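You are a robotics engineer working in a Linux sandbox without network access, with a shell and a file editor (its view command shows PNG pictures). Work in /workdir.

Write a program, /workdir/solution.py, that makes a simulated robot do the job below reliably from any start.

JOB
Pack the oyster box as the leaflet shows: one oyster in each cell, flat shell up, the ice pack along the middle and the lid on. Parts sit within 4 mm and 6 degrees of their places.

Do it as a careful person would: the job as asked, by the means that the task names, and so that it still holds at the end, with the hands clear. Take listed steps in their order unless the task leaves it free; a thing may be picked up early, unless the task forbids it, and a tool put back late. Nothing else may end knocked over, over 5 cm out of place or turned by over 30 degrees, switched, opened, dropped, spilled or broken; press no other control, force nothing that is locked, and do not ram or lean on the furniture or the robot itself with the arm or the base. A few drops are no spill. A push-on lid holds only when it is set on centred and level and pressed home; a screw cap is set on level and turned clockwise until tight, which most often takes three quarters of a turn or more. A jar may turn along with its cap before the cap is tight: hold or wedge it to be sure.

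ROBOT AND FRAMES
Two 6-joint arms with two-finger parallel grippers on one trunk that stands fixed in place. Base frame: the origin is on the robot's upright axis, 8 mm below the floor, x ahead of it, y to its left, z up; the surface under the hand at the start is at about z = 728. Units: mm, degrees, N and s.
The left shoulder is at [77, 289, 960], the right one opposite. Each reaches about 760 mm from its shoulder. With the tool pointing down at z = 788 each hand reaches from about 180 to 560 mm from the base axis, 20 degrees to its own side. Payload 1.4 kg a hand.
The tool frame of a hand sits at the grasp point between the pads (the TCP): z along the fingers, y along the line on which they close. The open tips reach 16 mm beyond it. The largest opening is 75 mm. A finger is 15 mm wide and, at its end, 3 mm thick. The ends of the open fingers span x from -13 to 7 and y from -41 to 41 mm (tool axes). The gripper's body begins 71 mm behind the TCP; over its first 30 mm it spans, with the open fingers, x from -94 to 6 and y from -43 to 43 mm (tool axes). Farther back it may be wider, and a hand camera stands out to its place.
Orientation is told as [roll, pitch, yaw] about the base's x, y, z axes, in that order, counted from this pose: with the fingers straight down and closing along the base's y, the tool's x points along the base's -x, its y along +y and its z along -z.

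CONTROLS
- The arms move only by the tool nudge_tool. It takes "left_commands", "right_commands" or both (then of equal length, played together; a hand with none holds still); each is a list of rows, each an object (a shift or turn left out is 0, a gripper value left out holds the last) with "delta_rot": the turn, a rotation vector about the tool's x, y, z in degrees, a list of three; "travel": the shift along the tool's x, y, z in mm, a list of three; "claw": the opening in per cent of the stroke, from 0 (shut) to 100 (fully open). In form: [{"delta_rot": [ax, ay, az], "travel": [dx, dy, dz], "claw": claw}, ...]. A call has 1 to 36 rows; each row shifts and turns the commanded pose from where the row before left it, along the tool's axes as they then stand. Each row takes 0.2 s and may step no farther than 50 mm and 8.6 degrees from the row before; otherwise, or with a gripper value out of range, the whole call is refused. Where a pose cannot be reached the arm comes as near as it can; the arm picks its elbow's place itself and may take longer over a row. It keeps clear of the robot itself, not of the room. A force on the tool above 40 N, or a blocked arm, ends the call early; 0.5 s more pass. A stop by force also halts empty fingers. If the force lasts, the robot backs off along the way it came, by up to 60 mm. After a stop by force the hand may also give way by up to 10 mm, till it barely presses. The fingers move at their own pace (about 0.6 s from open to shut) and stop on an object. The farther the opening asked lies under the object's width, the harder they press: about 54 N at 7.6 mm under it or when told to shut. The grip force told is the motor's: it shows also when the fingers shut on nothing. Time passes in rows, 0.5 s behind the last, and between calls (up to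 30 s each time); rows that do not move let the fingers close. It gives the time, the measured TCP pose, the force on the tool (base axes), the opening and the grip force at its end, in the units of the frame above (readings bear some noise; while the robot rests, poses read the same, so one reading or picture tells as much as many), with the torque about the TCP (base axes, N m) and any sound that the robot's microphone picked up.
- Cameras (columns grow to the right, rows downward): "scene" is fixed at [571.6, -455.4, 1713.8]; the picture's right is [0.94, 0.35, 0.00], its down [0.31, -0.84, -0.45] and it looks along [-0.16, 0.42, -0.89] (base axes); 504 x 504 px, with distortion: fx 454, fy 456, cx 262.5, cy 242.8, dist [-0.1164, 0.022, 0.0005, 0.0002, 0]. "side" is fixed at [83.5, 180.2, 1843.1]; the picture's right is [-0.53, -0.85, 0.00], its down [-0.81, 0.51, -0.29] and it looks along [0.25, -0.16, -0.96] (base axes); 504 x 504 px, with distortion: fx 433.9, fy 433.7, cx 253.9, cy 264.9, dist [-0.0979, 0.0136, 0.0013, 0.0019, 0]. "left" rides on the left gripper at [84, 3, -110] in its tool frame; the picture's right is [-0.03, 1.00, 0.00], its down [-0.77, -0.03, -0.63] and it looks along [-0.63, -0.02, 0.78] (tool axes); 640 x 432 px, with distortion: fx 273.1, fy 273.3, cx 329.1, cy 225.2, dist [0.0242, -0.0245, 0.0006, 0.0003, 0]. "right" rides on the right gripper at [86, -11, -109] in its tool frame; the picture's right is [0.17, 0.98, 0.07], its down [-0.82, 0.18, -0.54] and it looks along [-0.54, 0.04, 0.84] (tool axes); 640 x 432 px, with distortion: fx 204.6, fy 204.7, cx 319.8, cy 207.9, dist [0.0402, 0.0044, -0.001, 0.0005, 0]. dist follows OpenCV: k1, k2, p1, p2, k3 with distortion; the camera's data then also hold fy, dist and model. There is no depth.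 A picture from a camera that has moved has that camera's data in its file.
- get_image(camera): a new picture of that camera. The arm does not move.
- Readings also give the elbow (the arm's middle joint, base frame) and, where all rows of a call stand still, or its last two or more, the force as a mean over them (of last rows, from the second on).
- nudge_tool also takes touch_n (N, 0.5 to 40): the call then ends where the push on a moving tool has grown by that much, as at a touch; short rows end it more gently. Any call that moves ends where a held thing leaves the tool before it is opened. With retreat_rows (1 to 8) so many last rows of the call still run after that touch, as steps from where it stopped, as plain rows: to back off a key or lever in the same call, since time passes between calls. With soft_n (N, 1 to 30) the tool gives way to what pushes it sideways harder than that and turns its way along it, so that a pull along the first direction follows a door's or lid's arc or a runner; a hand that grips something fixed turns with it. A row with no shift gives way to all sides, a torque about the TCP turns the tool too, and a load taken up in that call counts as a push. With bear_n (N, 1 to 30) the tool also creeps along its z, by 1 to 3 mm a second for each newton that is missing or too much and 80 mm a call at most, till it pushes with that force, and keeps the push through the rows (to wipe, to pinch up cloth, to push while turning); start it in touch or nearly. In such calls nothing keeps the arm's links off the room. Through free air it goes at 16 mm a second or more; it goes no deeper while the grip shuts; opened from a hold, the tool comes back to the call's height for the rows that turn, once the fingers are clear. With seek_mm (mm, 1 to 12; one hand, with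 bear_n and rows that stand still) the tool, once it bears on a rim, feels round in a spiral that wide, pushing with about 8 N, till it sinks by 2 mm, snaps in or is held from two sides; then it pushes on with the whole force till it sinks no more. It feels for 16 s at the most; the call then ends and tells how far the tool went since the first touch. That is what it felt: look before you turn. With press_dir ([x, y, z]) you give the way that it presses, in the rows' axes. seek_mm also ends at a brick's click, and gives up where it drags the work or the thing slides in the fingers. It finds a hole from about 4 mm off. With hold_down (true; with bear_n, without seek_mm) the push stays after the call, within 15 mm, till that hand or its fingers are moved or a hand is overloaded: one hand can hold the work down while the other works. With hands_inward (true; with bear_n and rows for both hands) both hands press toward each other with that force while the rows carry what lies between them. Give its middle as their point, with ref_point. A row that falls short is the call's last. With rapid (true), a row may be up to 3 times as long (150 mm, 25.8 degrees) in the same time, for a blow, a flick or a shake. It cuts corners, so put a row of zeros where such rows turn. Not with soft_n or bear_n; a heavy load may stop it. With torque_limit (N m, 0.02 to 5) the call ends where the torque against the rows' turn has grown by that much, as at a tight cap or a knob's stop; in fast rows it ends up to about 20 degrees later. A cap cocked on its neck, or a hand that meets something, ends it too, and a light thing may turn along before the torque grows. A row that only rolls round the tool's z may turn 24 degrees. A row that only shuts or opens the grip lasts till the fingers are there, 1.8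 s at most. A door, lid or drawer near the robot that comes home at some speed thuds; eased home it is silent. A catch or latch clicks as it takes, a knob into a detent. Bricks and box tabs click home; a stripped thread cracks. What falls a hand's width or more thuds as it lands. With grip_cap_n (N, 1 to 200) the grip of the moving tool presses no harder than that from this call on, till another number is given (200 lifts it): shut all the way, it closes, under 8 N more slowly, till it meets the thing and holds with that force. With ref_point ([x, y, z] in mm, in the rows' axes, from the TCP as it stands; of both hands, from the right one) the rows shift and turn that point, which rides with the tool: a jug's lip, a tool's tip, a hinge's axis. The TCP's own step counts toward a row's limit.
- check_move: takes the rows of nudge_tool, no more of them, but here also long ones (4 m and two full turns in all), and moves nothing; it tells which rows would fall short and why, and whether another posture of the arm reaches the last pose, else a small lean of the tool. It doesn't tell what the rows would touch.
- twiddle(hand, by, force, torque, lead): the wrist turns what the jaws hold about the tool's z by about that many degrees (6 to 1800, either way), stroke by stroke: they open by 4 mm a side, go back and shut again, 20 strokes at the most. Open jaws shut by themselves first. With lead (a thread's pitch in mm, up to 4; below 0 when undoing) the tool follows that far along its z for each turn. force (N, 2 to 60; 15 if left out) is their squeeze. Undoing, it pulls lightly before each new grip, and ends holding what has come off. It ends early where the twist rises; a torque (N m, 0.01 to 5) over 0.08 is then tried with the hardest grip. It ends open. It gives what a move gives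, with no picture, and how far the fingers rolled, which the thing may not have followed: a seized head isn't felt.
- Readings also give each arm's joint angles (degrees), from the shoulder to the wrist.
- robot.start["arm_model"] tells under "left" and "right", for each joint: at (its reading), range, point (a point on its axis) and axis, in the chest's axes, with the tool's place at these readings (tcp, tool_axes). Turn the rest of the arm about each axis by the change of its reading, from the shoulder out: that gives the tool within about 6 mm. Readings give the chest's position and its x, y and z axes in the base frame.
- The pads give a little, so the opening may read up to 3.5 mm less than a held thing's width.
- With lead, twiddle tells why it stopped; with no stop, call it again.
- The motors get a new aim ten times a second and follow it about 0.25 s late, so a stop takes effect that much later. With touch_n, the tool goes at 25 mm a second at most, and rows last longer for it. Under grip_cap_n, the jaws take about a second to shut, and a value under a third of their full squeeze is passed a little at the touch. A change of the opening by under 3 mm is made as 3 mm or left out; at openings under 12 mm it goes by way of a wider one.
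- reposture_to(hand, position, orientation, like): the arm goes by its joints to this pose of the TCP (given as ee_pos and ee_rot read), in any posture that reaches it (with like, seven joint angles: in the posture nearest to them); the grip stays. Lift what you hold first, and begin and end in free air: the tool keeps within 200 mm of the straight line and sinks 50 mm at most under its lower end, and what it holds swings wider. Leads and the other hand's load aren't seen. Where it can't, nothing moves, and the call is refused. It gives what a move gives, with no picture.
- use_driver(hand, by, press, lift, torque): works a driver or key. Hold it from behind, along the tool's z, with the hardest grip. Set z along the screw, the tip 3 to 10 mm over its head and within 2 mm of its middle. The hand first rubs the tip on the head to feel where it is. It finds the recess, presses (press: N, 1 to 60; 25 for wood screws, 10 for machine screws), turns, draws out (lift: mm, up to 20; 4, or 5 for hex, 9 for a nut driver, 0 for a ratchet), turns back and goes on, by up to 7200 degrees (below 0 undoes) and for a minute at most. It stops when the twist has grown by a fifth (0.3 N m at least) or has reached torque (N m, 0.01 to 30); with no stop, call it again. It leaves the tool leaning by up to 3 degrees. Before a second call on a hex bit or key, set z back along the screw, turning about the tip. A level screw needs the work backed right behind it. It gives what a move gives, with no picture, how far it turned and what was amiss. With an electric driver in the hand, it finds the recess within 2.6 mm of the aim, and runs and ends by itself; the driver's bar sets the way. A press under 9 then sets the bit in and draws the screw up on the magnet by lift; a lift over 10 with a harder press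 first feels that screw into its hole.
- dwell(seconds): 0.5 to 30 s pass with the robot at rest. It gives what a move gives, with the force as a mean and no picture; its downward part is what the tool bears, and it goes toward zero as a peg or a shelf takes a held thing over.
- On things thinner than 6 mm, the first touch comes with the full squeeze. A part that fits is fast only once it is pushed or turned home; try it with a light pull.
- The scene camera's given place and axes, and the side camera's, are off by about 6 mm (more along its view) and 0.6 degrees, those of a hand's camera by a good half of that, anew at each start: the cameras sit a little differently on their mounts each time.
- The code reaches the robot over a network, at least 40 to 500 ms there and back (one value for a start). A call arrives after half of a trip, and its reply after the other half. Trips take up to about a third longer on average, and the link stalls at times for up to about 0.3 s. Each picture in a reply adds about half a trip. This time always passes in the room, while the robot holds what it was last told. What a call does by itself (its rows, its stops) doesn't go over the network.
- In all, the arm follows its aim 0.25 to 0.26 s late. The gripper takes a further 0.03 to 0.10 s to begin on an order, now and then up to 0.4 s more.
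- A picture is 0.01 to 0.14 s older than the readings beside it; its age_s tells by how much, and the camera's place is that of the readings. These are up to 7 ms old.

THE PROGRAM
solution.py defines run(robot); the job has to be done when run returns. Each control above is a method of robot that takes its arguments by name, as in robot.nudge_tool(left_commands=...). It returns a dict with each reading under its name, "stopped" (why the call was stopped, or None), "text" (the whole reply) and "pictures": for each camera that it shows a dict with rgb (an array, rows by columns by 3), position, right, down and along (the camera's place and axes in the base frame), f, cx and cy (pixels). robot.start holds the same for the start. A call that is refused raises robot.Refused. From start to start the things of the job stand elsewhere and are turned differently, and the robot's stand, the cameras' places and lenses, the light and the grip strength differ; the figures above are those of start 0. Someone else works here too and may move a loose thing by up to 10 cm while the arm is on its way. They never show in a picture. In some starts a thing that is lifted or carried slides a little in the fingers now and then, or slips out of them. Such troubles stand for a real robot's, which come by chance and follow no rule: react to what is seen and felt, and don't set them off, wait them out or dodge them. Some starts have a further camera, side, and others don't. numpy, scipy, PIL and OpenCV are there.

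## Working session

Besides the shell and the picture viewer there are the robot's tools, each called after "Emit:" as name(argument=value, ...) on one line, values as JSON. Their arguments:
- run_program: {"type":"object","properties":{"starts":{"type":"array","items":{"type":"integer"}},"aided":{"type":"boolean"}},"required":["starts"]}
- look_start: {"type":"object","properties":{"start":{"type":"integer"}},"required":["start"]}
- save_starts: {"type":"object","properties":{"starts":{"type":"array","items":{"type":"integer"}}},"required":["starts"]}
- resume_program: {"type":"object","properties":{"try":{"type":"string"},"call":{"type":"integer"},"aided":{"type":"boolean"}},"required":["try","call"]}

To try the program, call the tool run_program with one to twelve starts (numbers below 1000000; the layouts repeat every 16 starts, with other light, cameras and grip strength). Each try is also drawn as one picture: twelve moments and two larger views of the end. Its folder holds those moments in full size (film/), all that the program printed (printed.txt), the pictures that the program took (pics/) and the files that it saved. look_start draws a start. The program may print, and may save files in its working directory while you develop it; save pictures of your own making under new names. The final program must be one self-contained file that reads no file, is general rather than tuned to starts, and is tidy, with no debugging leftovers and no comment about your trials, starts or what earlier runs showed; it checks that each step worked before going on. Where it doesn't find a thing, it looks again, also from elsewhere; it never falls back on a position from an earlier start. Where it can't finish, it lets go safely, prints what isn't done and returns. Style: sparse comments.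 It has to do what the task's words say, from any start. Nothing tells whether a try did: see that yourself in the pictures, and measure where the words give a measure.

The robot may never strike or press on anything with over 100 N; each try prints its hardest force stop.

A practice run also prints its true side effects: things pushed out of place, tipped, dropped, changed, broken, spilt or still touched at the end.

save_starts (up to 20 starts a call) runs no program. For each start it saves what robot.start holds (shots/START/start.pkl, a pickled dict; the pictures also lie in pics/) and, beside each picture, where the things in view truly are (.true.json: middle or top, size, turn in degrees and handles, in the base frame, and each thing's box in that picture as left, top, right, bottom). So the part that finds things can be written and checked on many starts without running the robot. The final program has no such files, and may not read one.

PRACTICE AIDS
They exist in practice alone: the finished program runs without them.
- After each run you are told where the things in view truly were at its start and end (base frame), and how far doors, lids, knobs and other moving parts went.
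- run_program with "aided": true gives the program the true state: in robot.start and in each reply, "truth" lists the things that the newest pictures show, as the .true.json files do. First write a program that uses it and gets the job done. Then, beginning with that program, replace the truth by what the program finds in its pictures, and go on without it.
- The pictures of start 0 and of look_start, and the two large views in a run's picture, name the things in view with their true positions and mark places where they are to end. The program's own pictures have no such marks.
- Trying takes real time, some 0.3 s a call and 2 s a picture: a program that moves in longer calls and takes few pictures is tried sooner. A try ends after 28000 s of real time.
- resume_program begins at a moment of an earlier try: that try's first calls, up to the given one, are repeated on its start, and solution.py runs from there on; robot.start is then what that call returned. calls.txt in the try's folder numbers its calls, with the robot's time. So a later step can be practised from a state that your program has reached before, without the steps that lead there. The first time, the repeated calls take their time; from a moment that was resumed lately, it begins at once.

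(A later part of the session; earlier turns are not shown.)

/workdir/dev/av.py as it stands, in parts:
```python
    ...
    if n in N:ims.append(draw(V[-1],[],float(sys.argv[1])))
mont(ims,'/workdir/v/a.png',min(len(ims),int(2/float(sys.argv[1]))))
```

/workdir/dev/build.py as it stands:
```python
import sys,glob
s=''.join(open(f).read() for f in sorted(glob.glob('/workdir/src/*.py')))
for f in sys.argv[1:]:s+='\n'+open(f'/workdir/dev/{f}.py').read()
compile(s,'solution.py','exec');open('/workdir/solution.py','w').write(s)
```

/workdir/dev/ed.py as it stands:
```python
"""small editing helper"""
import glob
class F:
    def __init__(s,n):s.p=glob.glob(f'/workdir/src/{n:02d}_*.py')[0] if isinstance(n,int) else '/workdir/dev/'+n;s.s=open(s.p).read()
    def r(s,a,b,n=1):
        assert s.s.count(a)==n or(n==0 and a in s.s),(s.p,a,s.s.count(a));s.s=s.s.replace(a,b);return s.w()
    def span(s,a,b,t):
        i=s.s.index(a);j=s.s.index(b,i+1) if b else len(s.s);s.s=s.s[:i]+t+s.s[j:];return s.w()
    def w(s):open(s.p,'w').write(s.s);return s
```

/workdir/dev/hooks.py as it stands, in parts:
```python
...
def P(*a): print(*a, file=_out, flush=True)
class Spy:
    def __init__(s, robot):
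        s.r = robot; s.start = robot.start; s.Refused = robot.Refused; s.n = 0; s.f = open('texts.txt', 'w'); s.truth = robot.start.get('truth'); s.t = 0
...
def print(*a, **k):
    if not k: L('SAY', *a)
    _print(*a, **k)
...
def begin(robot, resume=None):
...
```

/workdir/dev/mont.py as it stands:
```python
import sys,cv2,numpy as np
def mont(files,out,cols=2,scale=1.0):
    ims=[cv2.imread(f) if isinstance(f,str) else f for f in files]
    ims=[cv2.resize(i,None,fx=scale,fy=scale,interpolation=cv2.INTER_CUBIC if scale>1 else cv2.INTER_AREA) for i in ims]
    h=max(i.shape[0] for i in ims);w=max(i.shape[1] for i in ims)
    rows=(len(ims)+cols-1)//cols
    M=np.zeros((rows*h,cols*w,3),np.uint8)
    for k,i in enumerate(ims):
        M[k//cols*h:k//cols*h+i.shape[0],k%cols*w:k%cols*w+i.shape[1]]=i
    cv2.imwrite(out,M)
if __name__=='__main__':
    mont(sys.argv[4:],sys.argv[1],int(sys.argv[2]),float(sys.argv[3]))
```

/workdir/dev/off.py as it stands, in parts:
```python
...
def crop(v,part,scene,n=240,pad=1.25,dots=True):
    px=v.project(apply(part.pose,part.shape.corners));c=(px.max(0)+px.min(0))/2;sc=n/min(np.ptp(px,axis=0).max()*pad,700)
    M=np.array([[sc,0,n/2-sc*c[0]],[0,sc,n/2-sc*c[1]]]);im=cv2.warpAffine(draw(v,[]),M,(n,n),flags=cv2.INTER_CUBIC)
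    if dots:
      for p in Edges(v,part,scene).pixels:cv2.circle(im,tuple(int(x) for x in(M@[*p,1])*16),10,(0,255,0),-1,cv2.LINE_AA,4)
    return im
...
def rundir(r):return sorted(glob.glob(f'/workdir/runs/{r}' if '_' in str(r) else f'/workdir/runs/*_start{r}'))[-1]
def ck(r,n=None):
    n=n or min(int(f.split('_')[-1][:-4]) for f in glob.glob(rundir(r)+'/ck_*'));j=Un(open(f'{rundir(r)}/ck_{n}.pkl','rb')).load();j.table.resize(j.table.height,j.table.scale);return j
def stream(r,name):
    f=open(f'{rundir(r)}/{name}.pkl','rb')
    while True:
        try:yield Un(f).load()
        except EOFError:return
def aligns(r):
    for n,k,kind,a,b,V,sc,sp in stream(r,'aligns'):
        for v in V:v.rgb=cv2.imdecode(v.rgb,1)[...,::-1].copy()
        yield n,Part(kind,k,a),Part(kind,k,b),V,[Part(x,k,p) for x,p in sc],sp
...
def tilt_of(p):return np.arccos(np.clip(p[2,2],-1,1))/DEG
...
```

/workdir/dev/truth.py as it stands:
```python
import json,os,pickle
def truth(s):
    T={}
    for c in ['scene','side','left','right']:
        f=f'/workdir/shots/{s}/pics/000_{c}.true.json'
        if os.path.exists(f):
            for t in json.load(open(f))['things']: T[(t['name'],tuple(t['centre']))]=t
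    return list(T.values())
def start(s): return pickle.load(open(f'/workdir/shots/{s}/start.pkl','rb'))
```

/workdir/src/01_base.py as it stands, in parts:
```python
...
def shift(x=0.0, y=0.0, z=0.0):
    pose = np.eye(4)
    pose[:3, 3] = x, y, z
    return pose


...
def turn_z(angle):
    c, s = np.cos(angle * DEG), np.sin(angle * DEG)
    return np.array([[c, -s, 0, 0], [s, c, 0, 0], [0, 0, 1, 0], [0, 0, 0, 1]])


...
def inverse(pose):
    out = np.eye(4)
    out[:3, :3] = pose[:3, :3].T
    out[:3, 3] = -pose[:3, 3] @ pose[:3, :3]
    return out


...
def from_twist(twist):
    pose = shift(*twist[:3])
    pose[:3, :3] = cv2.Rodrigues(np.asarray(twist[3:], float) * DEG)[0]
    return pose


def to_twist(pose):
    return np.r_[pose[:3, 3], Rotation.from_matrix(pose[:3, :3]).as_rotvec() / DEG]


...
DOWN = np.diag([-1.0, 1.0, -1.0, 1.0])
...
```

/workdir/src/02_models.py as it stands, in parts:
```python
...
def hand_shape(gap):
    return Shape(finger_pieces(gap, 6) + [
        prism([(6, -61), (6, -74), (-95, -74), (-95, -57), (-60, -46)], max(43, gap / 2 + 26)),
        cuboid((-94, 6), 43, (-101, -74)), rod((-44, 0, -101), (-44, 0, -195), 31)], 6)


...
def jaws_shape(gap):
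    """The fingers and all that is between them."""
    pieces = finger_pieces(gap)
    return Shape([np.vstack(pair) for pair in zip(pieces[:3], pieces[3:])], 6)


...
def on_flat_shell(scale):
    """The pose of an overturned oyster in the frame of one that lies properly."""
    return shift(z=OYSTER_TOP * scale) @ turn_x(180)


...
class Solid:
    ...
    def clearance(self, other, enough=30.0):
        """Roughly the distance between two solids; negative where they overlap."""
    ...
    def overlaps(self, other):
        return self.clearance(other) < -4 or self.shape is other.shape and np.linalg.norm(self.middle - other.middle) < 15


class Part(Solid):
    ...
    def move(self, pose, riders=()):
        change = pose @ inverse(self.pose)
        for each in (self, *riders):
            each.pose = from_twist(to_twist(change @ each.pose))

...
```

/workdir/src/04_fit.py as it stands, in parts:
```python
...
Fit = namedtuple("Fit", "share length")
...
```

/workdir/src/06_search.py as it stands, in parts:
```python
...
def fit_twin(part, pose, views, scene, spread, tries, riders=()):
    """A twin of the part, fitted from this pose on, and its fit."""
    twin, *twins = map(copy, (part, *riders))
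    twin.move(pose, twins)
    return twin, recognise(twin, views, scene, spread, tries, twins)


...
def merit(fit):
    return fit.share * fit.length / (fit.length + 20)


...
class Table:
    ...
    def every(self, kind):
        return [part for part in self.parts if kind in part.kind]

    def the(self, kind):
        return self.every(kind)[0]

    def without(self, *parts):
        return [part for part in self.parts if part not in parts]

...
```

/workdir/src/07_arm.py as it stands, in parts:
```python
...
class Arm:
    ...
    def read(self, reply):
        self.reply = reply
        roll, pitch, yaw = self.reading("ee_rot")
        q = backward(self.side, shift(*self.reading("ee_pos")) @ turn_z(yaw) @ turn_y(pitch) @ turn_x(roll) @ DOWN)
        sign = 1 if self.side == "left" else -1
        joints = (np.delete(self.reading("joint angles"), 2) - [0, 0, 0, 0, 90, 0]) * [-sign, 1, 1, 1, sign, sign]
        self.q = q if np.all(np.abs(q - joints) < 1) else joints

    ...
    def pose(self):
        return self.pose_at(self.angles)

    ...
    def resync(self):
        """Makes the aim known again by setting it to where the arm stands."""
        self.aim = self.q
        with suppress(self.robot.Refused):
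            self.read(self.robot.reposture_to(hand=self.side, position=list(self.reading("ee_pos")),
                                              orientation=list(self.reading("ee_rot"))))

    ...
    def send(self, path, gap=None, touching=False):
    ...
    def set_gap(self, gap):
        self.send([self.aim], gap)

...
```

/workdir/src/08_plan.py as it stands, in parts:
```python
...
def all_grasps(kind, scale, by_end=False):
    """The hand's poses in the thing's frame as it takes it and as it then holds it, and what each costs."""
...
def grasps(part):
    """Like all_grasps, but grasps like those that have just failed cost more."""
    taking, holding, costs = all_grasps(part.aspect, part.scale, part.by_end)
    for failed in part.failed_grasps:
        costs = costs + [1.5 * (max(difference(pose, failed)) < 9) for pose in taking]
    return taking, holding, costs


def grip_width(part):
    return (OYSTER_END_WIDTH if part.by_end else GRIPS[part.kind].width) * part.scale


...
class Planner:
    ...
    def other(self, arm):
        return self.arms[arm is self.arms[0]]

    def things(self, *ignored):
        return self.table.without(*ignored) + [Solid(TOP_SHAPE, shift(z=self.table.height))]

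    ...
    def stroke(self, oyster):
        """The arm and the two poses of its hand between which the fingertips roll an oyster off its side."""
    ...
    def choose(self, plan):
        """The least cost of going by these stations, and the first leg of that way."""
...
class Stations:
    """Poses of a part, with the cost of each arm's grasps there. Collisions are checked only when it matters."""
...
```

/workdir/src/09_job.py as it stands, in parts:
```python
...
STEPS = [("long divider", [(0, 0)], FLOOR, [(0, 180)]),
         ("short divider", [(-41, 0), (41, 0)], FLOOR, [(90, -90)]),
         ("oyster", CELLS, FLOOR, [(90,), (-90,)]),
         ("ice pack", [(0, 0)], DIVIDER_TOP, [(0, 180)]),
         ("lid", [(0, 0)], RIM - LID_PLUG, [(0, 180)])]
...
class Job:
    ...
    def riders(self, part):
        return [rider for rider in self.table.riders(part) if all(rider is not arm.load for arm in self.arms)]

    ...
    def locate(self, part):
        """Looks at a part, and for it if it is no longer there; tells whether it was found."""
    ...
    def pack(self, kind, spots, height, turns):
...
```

```bash
cd /workdir/dev; export OMP_NUM_THREADS=1 OPENBLAS_NUM_THREADS=1; for s in 79 84 64; do echo == $s; sed -n '/GRIP .* oyster/,$p' ../runs/038_start$s/out.txt | grep "GRIP\|SAY\|gap 0.0\|SEARCH oy\|SEARCH ice\|RELEASE" | cut -c1-100 | awk '/no hand can/{n++} n<2'; done; ls ../runs/038_start66
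```

```text
== 79
177 t522  GRIP left oyster [287.  11. 724.] x27 p-30 r0 to [335. 189. 719.]
184 t542   gap 0.0 -> 32.1 F 58
195 t567   RELEASE [-0.5 -0.7  0.6 -0.4 -0.5  0.1]
200 t576  GRIP left oyster [291. -82. 724.] x27 p-15 r0 to [387. 303. 718.]
206 t590   gap 0.0 -> 29.8 F 54
216 t617 SAY Trying again: the left arm was stopped: stopped in row 7 (left hand): the held thing le
231 t686    SEARCH oyster [390. 314. 720.] 1.88 100
231 t686  GRIP left oyster [390. 314. 720.] x-8 p-5 r8 to [390. 306. 719.]
239 t741   gap 0.0 -> 47.5 F 59
253 t769   RELEASE [-0.3  0.9  1.9 -1.6  2.7  0.4]
258 t779  GRIP left oyster [395. -47. 724.] x-8 p-5 r4 to [416. 212. 718.]
266 t798   gap 0.0 -> 47.5 F 58
271 t808 SAY Trying again: the left arm was stopped: STAGED DROP.
283 t854    SEARCH oyster [478. 115. 714.] 1.81 100
283 t854  GRIP left oyster [371.  45. 724.] x-8 p-10 r0 to [314. 287. 719.]
291 t911   gap 0.0 -> 47.7 F 57
296 t921 SAY Trying again: the left arm was stopped: STAGED DROP.
307 t962    SEARCH oyster [472.  89. 759.] 0.65 101
311 t1004    SEARCH oyster [339.   0. 748.] 0.97 68
316 t1051    SEARCH oyster [337.   0. 748.] 0.94 132
316 t1051  GRIP left oyster [478. 115. 714.] x-8 p-10 r0 to [313. 287. 719.]
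324 t1103   gap 0.0 -> 47.5 F 57
349 t1160   RELEASE [-0.5  0.4 -0.3  0.2  0.1  1. ]
354 t1170  GRIP right oyster [ 413. -161.  724.] x-8 p-15 r4 to [262. 172. 719.]
361 t1190   gap 0.0 -> 47.5 F 58
366 t1202 SAY Trying again: the right arm was stopped: STAGED DROP.
375 t1234    SEARCH oyster [257.  19. 723.] 1.81 100
375 t1234  GRIP right oyster [ 319. -149.  724.] x-8 p-15 r4 to [262. 172. 719.]
381 t1277   gap 0.0 -> 47.5 F 58
386 t1288 SAY Trying again: the right arm was stopped: STAGED DROP.
396 t1325    SEARCH oyster [263. 164. 720.] 1.90 100
396 t1325  GRIP left oyster [263. 164. 720.] x-8 p-15 r-4 to [263. 172. 719.]
406 t1386   gap 0.0 -> 47.5 F 59
415 t1405   RELEASE [ 1.   0.5 -0.1 -0.  -0.6 -0.2]
420 t1415  GRIP left oyster [257.  19. 723.] x-8 p-5 r0 to [360. -60. 724.]
428 t1442   gap 0.0 -> 47.9 F 58
437 t1462   RELEASE [ 0.7  1.  -0.1  0.4 -0.1 -0.1]
442 t1471  GRIP left oyster [359. -59. 724.] x-8 p0 r4 to [413. 209. 719.]
449 t1492   gap 0.0 -> 47.5 F 58
460 t1519   RELEASE [-0.2 -0.5 -0.2 -0.1 -0.  -0.3]
465 t1528  GRIP right oyster [337.   0. 748.] x-8 p0 r0 to [ 340. -140.  748.]
472 t1581   gap 0.0 -> 47.9 F 58
475 t1593   RELEASE [ 0.1  2.6 -0.9 -0.4  0.1 -0. ]
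483 t1613    SEARCH oyster [ 335. -139.  748.] 0.98 136
487 t1653    SEARCH oyster [ 335. -140.  748.] 0.96 271
491 t1693    SEARCH oyster [ 335. -136.  748.] 0.97 396
491 t1693  GRIP left oyster [ 335. -136.  748.] x-8 p45 r-0 to [349.  47. 758.]
500 t1750   gap 0.0 -> 47.9 F 57
504 t1766   RELEASE [-5.  -2.4  2.   0.1  0.2  0.2]
513 t1796    SEARCH oyster [353.  24. 724.] 1.89 100
513 t1796  GRIP left oyster [353.  24. 724.] x-8 p0 r-4 to [239. 266. 719.]
521 t1850   gap 0.0 -> 47.5 F 60
540 t1891   RELEASE [-0.3 -0.8  0.3 -0.2 -0.3 -0.3]
545 t1901  GRIP right ice pack [ 631. -110.  714.] x21 p-35 r8 to [324. 238. 757.]
557 t1933   gap 0.0 -> 51.7 F 58
562 t1945 SAY Trying again: the right arm was stopped: STAGED DROP.
572 t1986    SEARCH ice pack [ 568. -102.  714.] 0.99 165
572 t1986  GRIP right ice pack [ 568. -102.  714.] x21 p-35 r8 to [325. 238. 757.]
583 t2010   gap 0.0 -> 51.4 F 58
617 t2077   RELEASE [ 0.3  0.1 -1.3 -0.3 -0.7 -0.3]
== 84
221 t606  GRIP left oyster [413. -93. 725.] x29 p-20 r0 to [395. 201. 720.]
227 t622   gap 0.0 -> 33.7 F 51
236 t643   RELEASE [-0.7 -0.8  0.2 -0.4  0.4 -0.3]
241 t652  GRIP right oyster [ 378. -256.  725.] x29 p-10 r0 to [385.  98. 720.]
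248 t673   gap 0.0 -> 33.7 F 51
267 t714   RELEASE [ 0.2  1.5 -0.1 -0.2  0.5  0.2]
272 t724  GRIP left oyster [ 394. -162.  725.] x-8 p-25 r-4 to [559. 184. 721.]
281 t753   gap 0.0 -> 50.3 F 51
286 t762 SAY Trying again: the left arm was stopped: STAGED DROP.
297 t808    SEARCH oyster [ 416. -106.  725.] 1.85 100
297 t808  GRIP left oyster [ 416. -106.  725.] x-8 p-20 r-4 to [559. 185. 721.]
304 t854   gap 0.0 -> 50.3 F 50
321 t893   RELEASE [ 0.8 -0.6 -0.8 -0.6 -0.8 -0.5]
326 t902  GRIP left oyster [560. 182. 721.] x-8 p0 r4 to [561. 185. 721.]
334 t926   gap 0.0 -> 50.3 F 51
365 t987   RELEASE [ 1.2  1.9  0.1 -1.  -0.1 -0.2]
370 t996  GRIP right oyster [ 501. -267.  725.] x-8 p-30 r0 to [472.  90. 721.]
377 t1019   gap 0.0 -> 50.3 F 51
382 t1030 SAY Trying again: the right arm was stopped: STAGED DROP.
400 t1119    SEARCH oyster [470.  82. 721.] 1.91 100
400 t1119  GRIP left oyster [470.  82. 721.] x-8 p0 r-4 to [480. 194. 721.]
409 t1175   gap 0.0 -> 50.3 F 51
425 t1211   RELEASE [ 0.5 -1.1  0.4  1.6  0.   0.2]
430 t1221  GRIP right oyster [ 526. -122.  725.] x-8 p-30 r0 to [471.  89. 721.]
439 t1248   gap 0.0 -> 50.3 F 51
444 t1258 SAY Trying again: the right arm was stopped: STAGED DROP.
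457 t1316    SEARCH oyster [453.   3. 715.] 0.68 47
461 t1354    SEARCH oyster [ 371. -101.  751.] 0.70 99
465 t1394    SEARCH oyster [497. -98. 751.] 0.68 194
465 t1394  GRIP right oyster [ 497. -184.  725.] x-8 p-5 r0 to [400. -80. 725.]
472 t1444   gap 0.0 -> 50.3 F 51
481 t1461   RELEASE [ 1.  -0.9 -0.7 -0.3 -0.3 -0.2]
486 t1469  GRIP left oyster [399. -81. 725.] x-8 p-10 r0 to [469.  91. 721.]
494 t1493   gap 0.0 -> 50.3 F 51
499 t1501 SAY Trying again: the left arm was stopped: STAGED DROP.
510 t1546    SEARCH oyster [411. -64. 725.] 1.95 100
510 t1546  GRIP left oyster [411. -64. 725.] x-8 p-10 r0 to [469.  91. 721.]
519 t1603   gap 0.0 -> 50.3 F 50
528 t1623   RELEASE [-0.  -1.2  1.2 -0.3  0.6 -0.1]
533 t1633  GRIP right oyster [497. -98. 751.] x-8 p45 r0 to [ 417. -162.  765.]
536 t1652 SAY Trying again: the oyster is not where it was.
546 t1694    SEARCH oyster [449.  20. 728.] 1.67 100
546 t1694 SAY Trying again: no hand can roll the oyster off its side.
559 t1782    SEARCH oyster [449.  19. 727.] 1.63 100
== 64
183 t532  GRIP left oyster [283. -97. 738.] x29 p-15 r0 to [327. 169. 733.]
191 t558   gap 0.0 -> 35.0 F 54
204 t587   RELEASE [-0.7  0.6 -0.7 -1.9 -3.  -1. ]
209 t596  GRIP right oyster [ 226. -266.  738.] x29 p10 r0 to [301.  67. 732.]
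222 t630 SAY Trying again: the right arm was stopped: stopped in row 1 (right hand): the held thing 
234 t677    SEARCH oyster [ 241. -271.  738.] 1.92 100
238 t716    SEARCH oyster [ 311. -286.  738.] 1.93 100
238 t716  GRIP right oyster [ 311. -286.  738.] x-8 p-5 r4 to [300.  68. 734.]
246 t765   gap 0.0 -> 50.8 F 54
251 t776 SAY Trying again: the right arm was stopped: STAGED DROP.
263 t824    SEARCH oyster [ 308. -114.  764.] 0.95 68
267 t866    SEARCH oyster [ 312. -120.  764.] 0.97 142
271 t906    SEARCH oyster [ 312. -120.  764.] 0.98 264
271 t906  GRIP right oyster [ 241. -271.  738.] x-8 p10 r0 to [ 340. -280.  738.]
278 t951   gap 0.0 -> 51.1 F 54
287 t968   RELEASE [-2.2 -2.   0.8 -0.3  0.3 -0.1]
292 t976  GRIP right oyster [ 343. -280.  738.] x-8 p-5 r4 to [300.  69. 734.]
299 t990   gap 0.0 -> 50.8 F 54
304 t1001 SAY Trying again: the right arm was stopped: STAGED DROP.
316 t1054    SEARCH oyster [ 310. -106.  791.] 0.82 128
322 t1104    SEARCH oyster [369. -41. 737.] 0.86 190
326 t1144    SEARCH oyster [361. -45. 740.] 1.49 100
326 t1144 SAY Trying again: no hand can roll the oyster off its side.
338 t1220    SEARCH oyster [360. -49. 745.] 0.82 131
344 t1278    SEARCH oyster [359. -45. 740.] 0.89 214
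348 t1318    SEARCH oyster [365. -42. 737.] 0.89 341
aligns.pkl
ck_133.pkl
ck_149.pkl
ck_163.pkl
ck_178.pkl
ck_208.pkl
ck_243.pkl
ck_270.pkl
ck_277.pkl
ck_291.pkl
ck_299.pkl
ck_319.pkl
ck_331.pkl
ck_343.pkl
ck_355.pkl
ck_367.pkl
ck_380.pkl
ck_397.pkl
ck_429.pkl
ck_441.pkl
ck_461.pkl
ck_469.pkl
ck_486.pkl
ck_490.pkl
ck_504.pkl
ck_509.pkl
ck_534.pkl
ck_547.pkl
ck_569.pkl
ck_608.pkl
ck_633.pkl
ck_636.pkl
ck_670.pkl
ck_685.pkl
ck_688.pkl
ck_698.pkl
ck_708.pkl
ck_729.pkl
ck_732.pkl
ck_742.pkl
ck_754.pkl
ck_774.pkl
ck_777.pkl
ck_799.pkl
ck_95.pkl
follow.pkl
out.txt
pics
printed.txt
solution.py
texts.txt
truth.pkl
views.pkl
```

```bash
cd /workdir/dev; export OMP_NUM_THREADS=1 OPENBLAS_NUM_THREADS=1; grep "SAY\|END" ../runs/038_start66/out.txt | cut -c1-110; tail -3 ../runs/038_start66/out.txt | cut -c1-120; rm ../v/a.png; cat > lastv.py <<'E'
from off import *
ims=[]
for r in sys.argv[1:]:
    L=[x for x in aligns(r.replace('_','_start')) if x[1].kind=='oyster'][-1]
    n=max(int(f.split('_')[-1][:-4]) for f in glob.glob(rundir(r.replace('_','_start'))+'/ck_*'));j=ck(r.replace('_','_start'),n);p=j.part
    print(r,n,to_twist(p.pose),tilt_of(p.pose),[(o.kind,round(p.clearance(o),1)) for o in j.table.without(p) if p.clearance(o)<25])
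    for v in L[3][:2]:ims.append(crop(v,p,j.table.parts,325,2.6))
mont(ims,'/workdir/v/a.png',4)
E
python3 lastv.py 038_84 038_64; ls ../v/a.png
```

```text
149 t430 SAY Trying again: the block is not where it was.
277 t749 SAY Trying again: the oyster is not in the fingers.
299 t849 SAY Trying again: the oyster is not in the fingers.
331 t1005 SAY Trying again: the right arm was stopped: STAGED DROP.
355 t1112 SAY Trying again: the right arm was stopped: STAGED DROP.
380 t1224 SAY Trying again: the right arm was stopped: STAGED DROP.
441 t1439 SAY Trying again: the oyster is not in the fingers.
469 t1569 SAY Trying again: the oyster is not in the fingers.
490 t1700 SAY Trying again: the right hand came down on something.
509 t1830 SAY Trying again: the right hand came down on something.
547 t2025 SAY Trying again: the right hand came down on something.
636 t2325 SAY Trying again: the oyster is not where it was.
688 t2752 SAY Trying again: the oyster is not where it was.
732 t2963 SAY Trying again: the oyster is not where it was.
754 t3066 SAY Trying again: the right arm was stopped: STAGED DROP.
777 t3205 SAY Trying again: the oyster is not where it was.
827 t3488     align#336 oyster 0.82 147 [ 1.5 -0.6  0.   0.  -0.   2.5]
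827 t3488     align#337 oyster 0.78 153 [-2.2  0.5  0.  -0.   0.   1.1]
827 t3488    SEARCH oyster [ 448. -432.  752.] 0.87 146
038_84 609 [449.78  21.07 729.3   54.5    9.82  22.07] 54.99803043069081 [('box', np.float64(3.7)), ('oyster', np.float64(14.4)), ('short divider', np.float64(19.8)), ('short divider', np.float64(14.7)), ('pan', np.float64(10.6))]
038_64 436 [ 364.21  -43.53  738.37    6.    -81.11 -156.11] 55.00357121277862 [('box', np.float64(0.4)), ('short divider', np.float64(21.6)), ('short divider', np.float64(8.8)), ('pan', np.float64(23.7))]
../v/a.png
```

View /workdir/v/a.png

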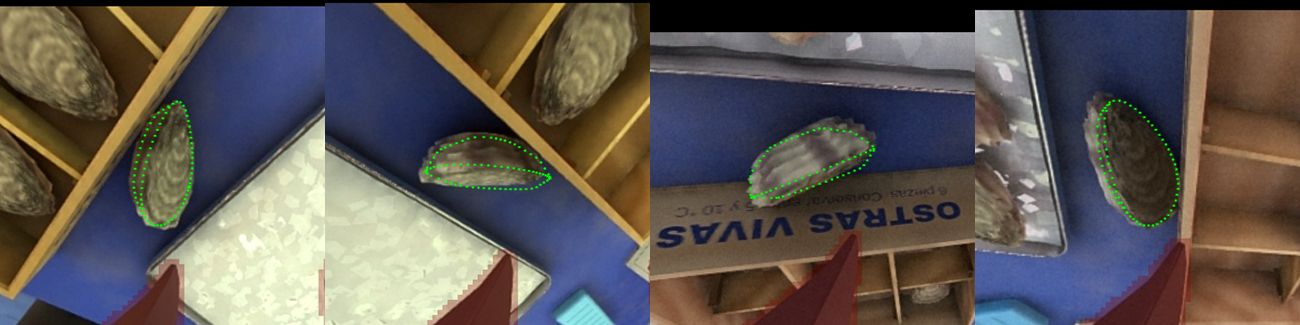

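```bash
cd /workdir/dev; sed -n '/GRIP .* oyster/,$p' ../runs/038_start66/out.txt | grep "GRIP\|SAY\|gap 0.0\|SEARCH oy" | cut -c1-80 | sed 's/ t[0-9]* */ /;s/Trying again: the//;s/oyster //' | tr '\n' ';'; sed -n '/^209 t596  GRIP/,/^222/p' ../runs/038_start64/out.txt | cut -c1-110
```

```text
270 GRIP right [ 374. -251.  736.] x29 p-25 r0 to [470.  50. 732.];277 gap 0.0 -> 0.0 F 40;277 SAY  is not in the fingers.;291 SEARCH [ 365. -258.  736.] 1.94 100;291 GRIP right [ 365. -258.  736.] x29 p-35 r0 to [470.  49. 732.];299 gap 0.0 -> 0.0 F 28;299 SAY  is not in the fingers.;313 SEARCH [ 362. -265.  736.] 1.95 100;319 SEARCH [ 354. -337.  736.] 1.94 100;319 GRIP right [ 362. -265.  736.] x-8 p-25 r-4 to [562. -45. 732.];326 gap 0.0 -> 50.0 F 54;331 SAY  right arm was stopped: STAGED DROP.;343 SEARCH [ 520. -111.  726.] 1.93 100;343 GRIP right [ 470. -353.  736.] x-8 p-25 r-4 to [564. -44. 732.;350 gap 0.0 -> 50.4 F 54;355 SAY  right arm was stopped: STAGED DROP.;367 SEARCH [ 604. -132.  726.] 1.89 100;367 GRIP right [ 354. -337.  736.] x-8 p0 r-4 to [460. -33. 732.];375 gap 0.0 -> 50.4 F 54;380 SAY  right arm was stopped: STAGED DROP.;392 SEARCH [ 465. -103.  738.] 1.91 100;397 SEARCH [ 523. -110.  726.] 1.89 100;397 GRIP right [ 604. -132.  726.] x-8 p-30 r-4 to [563. -41. 732.;408 gap 0.0 -> 50.4 F 54;424 gap 0.0 -> 50.4 F 54;429 GRIP right [ 523. -110.  726.] x-8 p-24 r12 to [ 420. -300.  7;441 gap 0.0 -> 0.0 F 42;441 SAY  is not in the fingers.;461 SEARCH [531. -96. 726.] 1.91 100;461 GRIP right [ 465. -103.  738.] x-8 p30 r8 to [360. -40. 726.];469 gap 0.0 -> 0.0 F 42;469 SAY  is not in the fingers.;481 SEARCH [459. -81. 726.] 1.78 100;486 SEARCH [537. -93. 726.] 1.91 100;486 GRIP right [459. -81. 726.] x-8 p20 r12 to [360. -60. 726.];490 SAY  right hand came down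 on something.;500 SEARCH [459. -83. 726.] 1.94 100;504 SEARCH [538. -92. 726.] 1.86 100;504 GRIP right [459. -83. 726.] x-8 p-5 r-12 to [360.  20. 726.];509 SAY  right hand came down on something.;526 SEARCH [459. -81. 726.] 1.79 100;534 SEARCH [537. -91. 726.] 1.76 100;534 GRIP right [459. -81. 726.] x-8 p15 r12 to [360. -60. 726.];547 SAY  right hand came down on something.;563 SEARCH [460. -80. 726.] 1.95 100;569 SEARCH [537. -92. 726.] 1.96 100;569 GRIP left [460. -80. 726.] x-8 p-20 r0 to [485. 123. 732.];582 gap 0.0 -> 53.6 F 55;608 GRIP left [482. 123. 731.] x-8 p-5 r0 to [485. 123. 731.];614 gap 0.0 -> 50.4 F 53;633 GRIP right [ 377. -188.  736.] x-8 p0 r0 to [ 380. -160.  736.;636 SAY  is not where it was.;646 SEARCH [550. -55. 724.] 0.89 49;651 SEARCH [559. -51. 749.] 0.90 56;655 SEARCH [551. -52. 752.] 0.84 76;660 SEARCH [ 498. -160.  757.] 0.78 117;665 SEARCH [ 493. -154.  754.] 0.68 227;670 SEARCH [ 497. -160.  757.] 0.73 373;680 SEARCH [ 489. -150.  780.] 0.71 124;685 SEARCH [543.  19. 760.] 1.55 100;685 GRIP left [543.  19. 760.] x-8 p-29 r-12 to [ 380. -160.  736.;688 SAY  is not where it was.;698 SEARCH [ 365. -116.  754.] 1.59 100;708 SEARCH [ 373. -141.  736.] 1.96 100;708 GRIP left [ 373. -141.  736.] x-8 p-25 r4 to [603. 183. 732.];715 gap 0.0 -> 50.4 F 54;729 GRIP right [ 490. -265.  736.] x-8 p0 r0 to [ 380. -160.  736.;732 SAY  is not where it was.;742 SEARCH [ 475. -229.  736.] 1.93 100;742 GRIP right [ 475. -229.  736.] x-8 p-20 r-4 to [468.  42. 731.;749 gap 0.0 -> 50.4 F 54;754 SAY  right arm was stopped: STAGED DROP.;769 SEARCH [581. 201. 762.] 1.62 100;774 SEARCH [601. 185. 733.] 1.85 100;774 GRIP right [ 513. -190.  736.] x-8 p-5 r0 to [ 380. -160.  736;777 SAY  is not where it was.;789 SEARCH [ 506. -163.  768.] 0.80 99;795 SEARCH [ 504.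 -160.  769.] 0.91 241;799 SEARCH [ 504. -159.  770.] 0.93 378;799 GRIP right [ 504. -159.  770.] x-8 p45 r-4 to [ 443. -318.  77;807 gap 0.0 -> 50.0 F 54;819 SEARCH [ 439. -420.  738.] 0.89 50;827 SEARCH [ 448. -432.  752.] 0.87 146;209 t596  GRIP right oyster [ 226. -266.  738.] x29 p10 r0 to [301.  67. 732.]
213 t614   align#78 oyster 1.86 100 [-0.9 -1.9  0.1  0.   0.  -6.9]
214 t617   steer [-5.5 -2.5 19.6|0.1 -0.1 7.2] -> [-0.6 -0.9 -1.0|0.1 0.1 0.5]
215 t617   align#79 oyster 1.85 100 [-0.3 -0.1  0.1  0.   0.  -1.5]
216 t620   steer [-1.4 -0.9 -1.2|0.0 0.1 2.0] -> [-0.3 -0.7 -0.6|-0.6 0.2 -0.0]
217 t622   steer [-0.3 -0.7 21.4|-0.6 0.2 -0.0] -> [-0.8 1.6 2.1|0.2 0.7 -0.1]
218 t624   steer [-0.8 1.6 2.1|0.2 0.7 -0.1] -> [-1.2 1.5 2.1|0.2 0.8 -0.0]
219 t626   steer [-1.2 1.5 2.1|0.2 0.8 -0.0] -> [-0.8 1.3 2.0|0.1 0.7 -0.2]
220 t627   steer [-0.8 1.3 2.0|0.1 0.7 -0.2] -> [-0.9 1.4 1.9|0.2 0.8 -0.0]
221 t629    TEXT stopped in row 1 (right hand): the held thing left the tool; the commanded pose is now the me
222 t630 SAY Trying again: the right arm was stopped: stopped in row 1 (right hand): the held thing left the t
```

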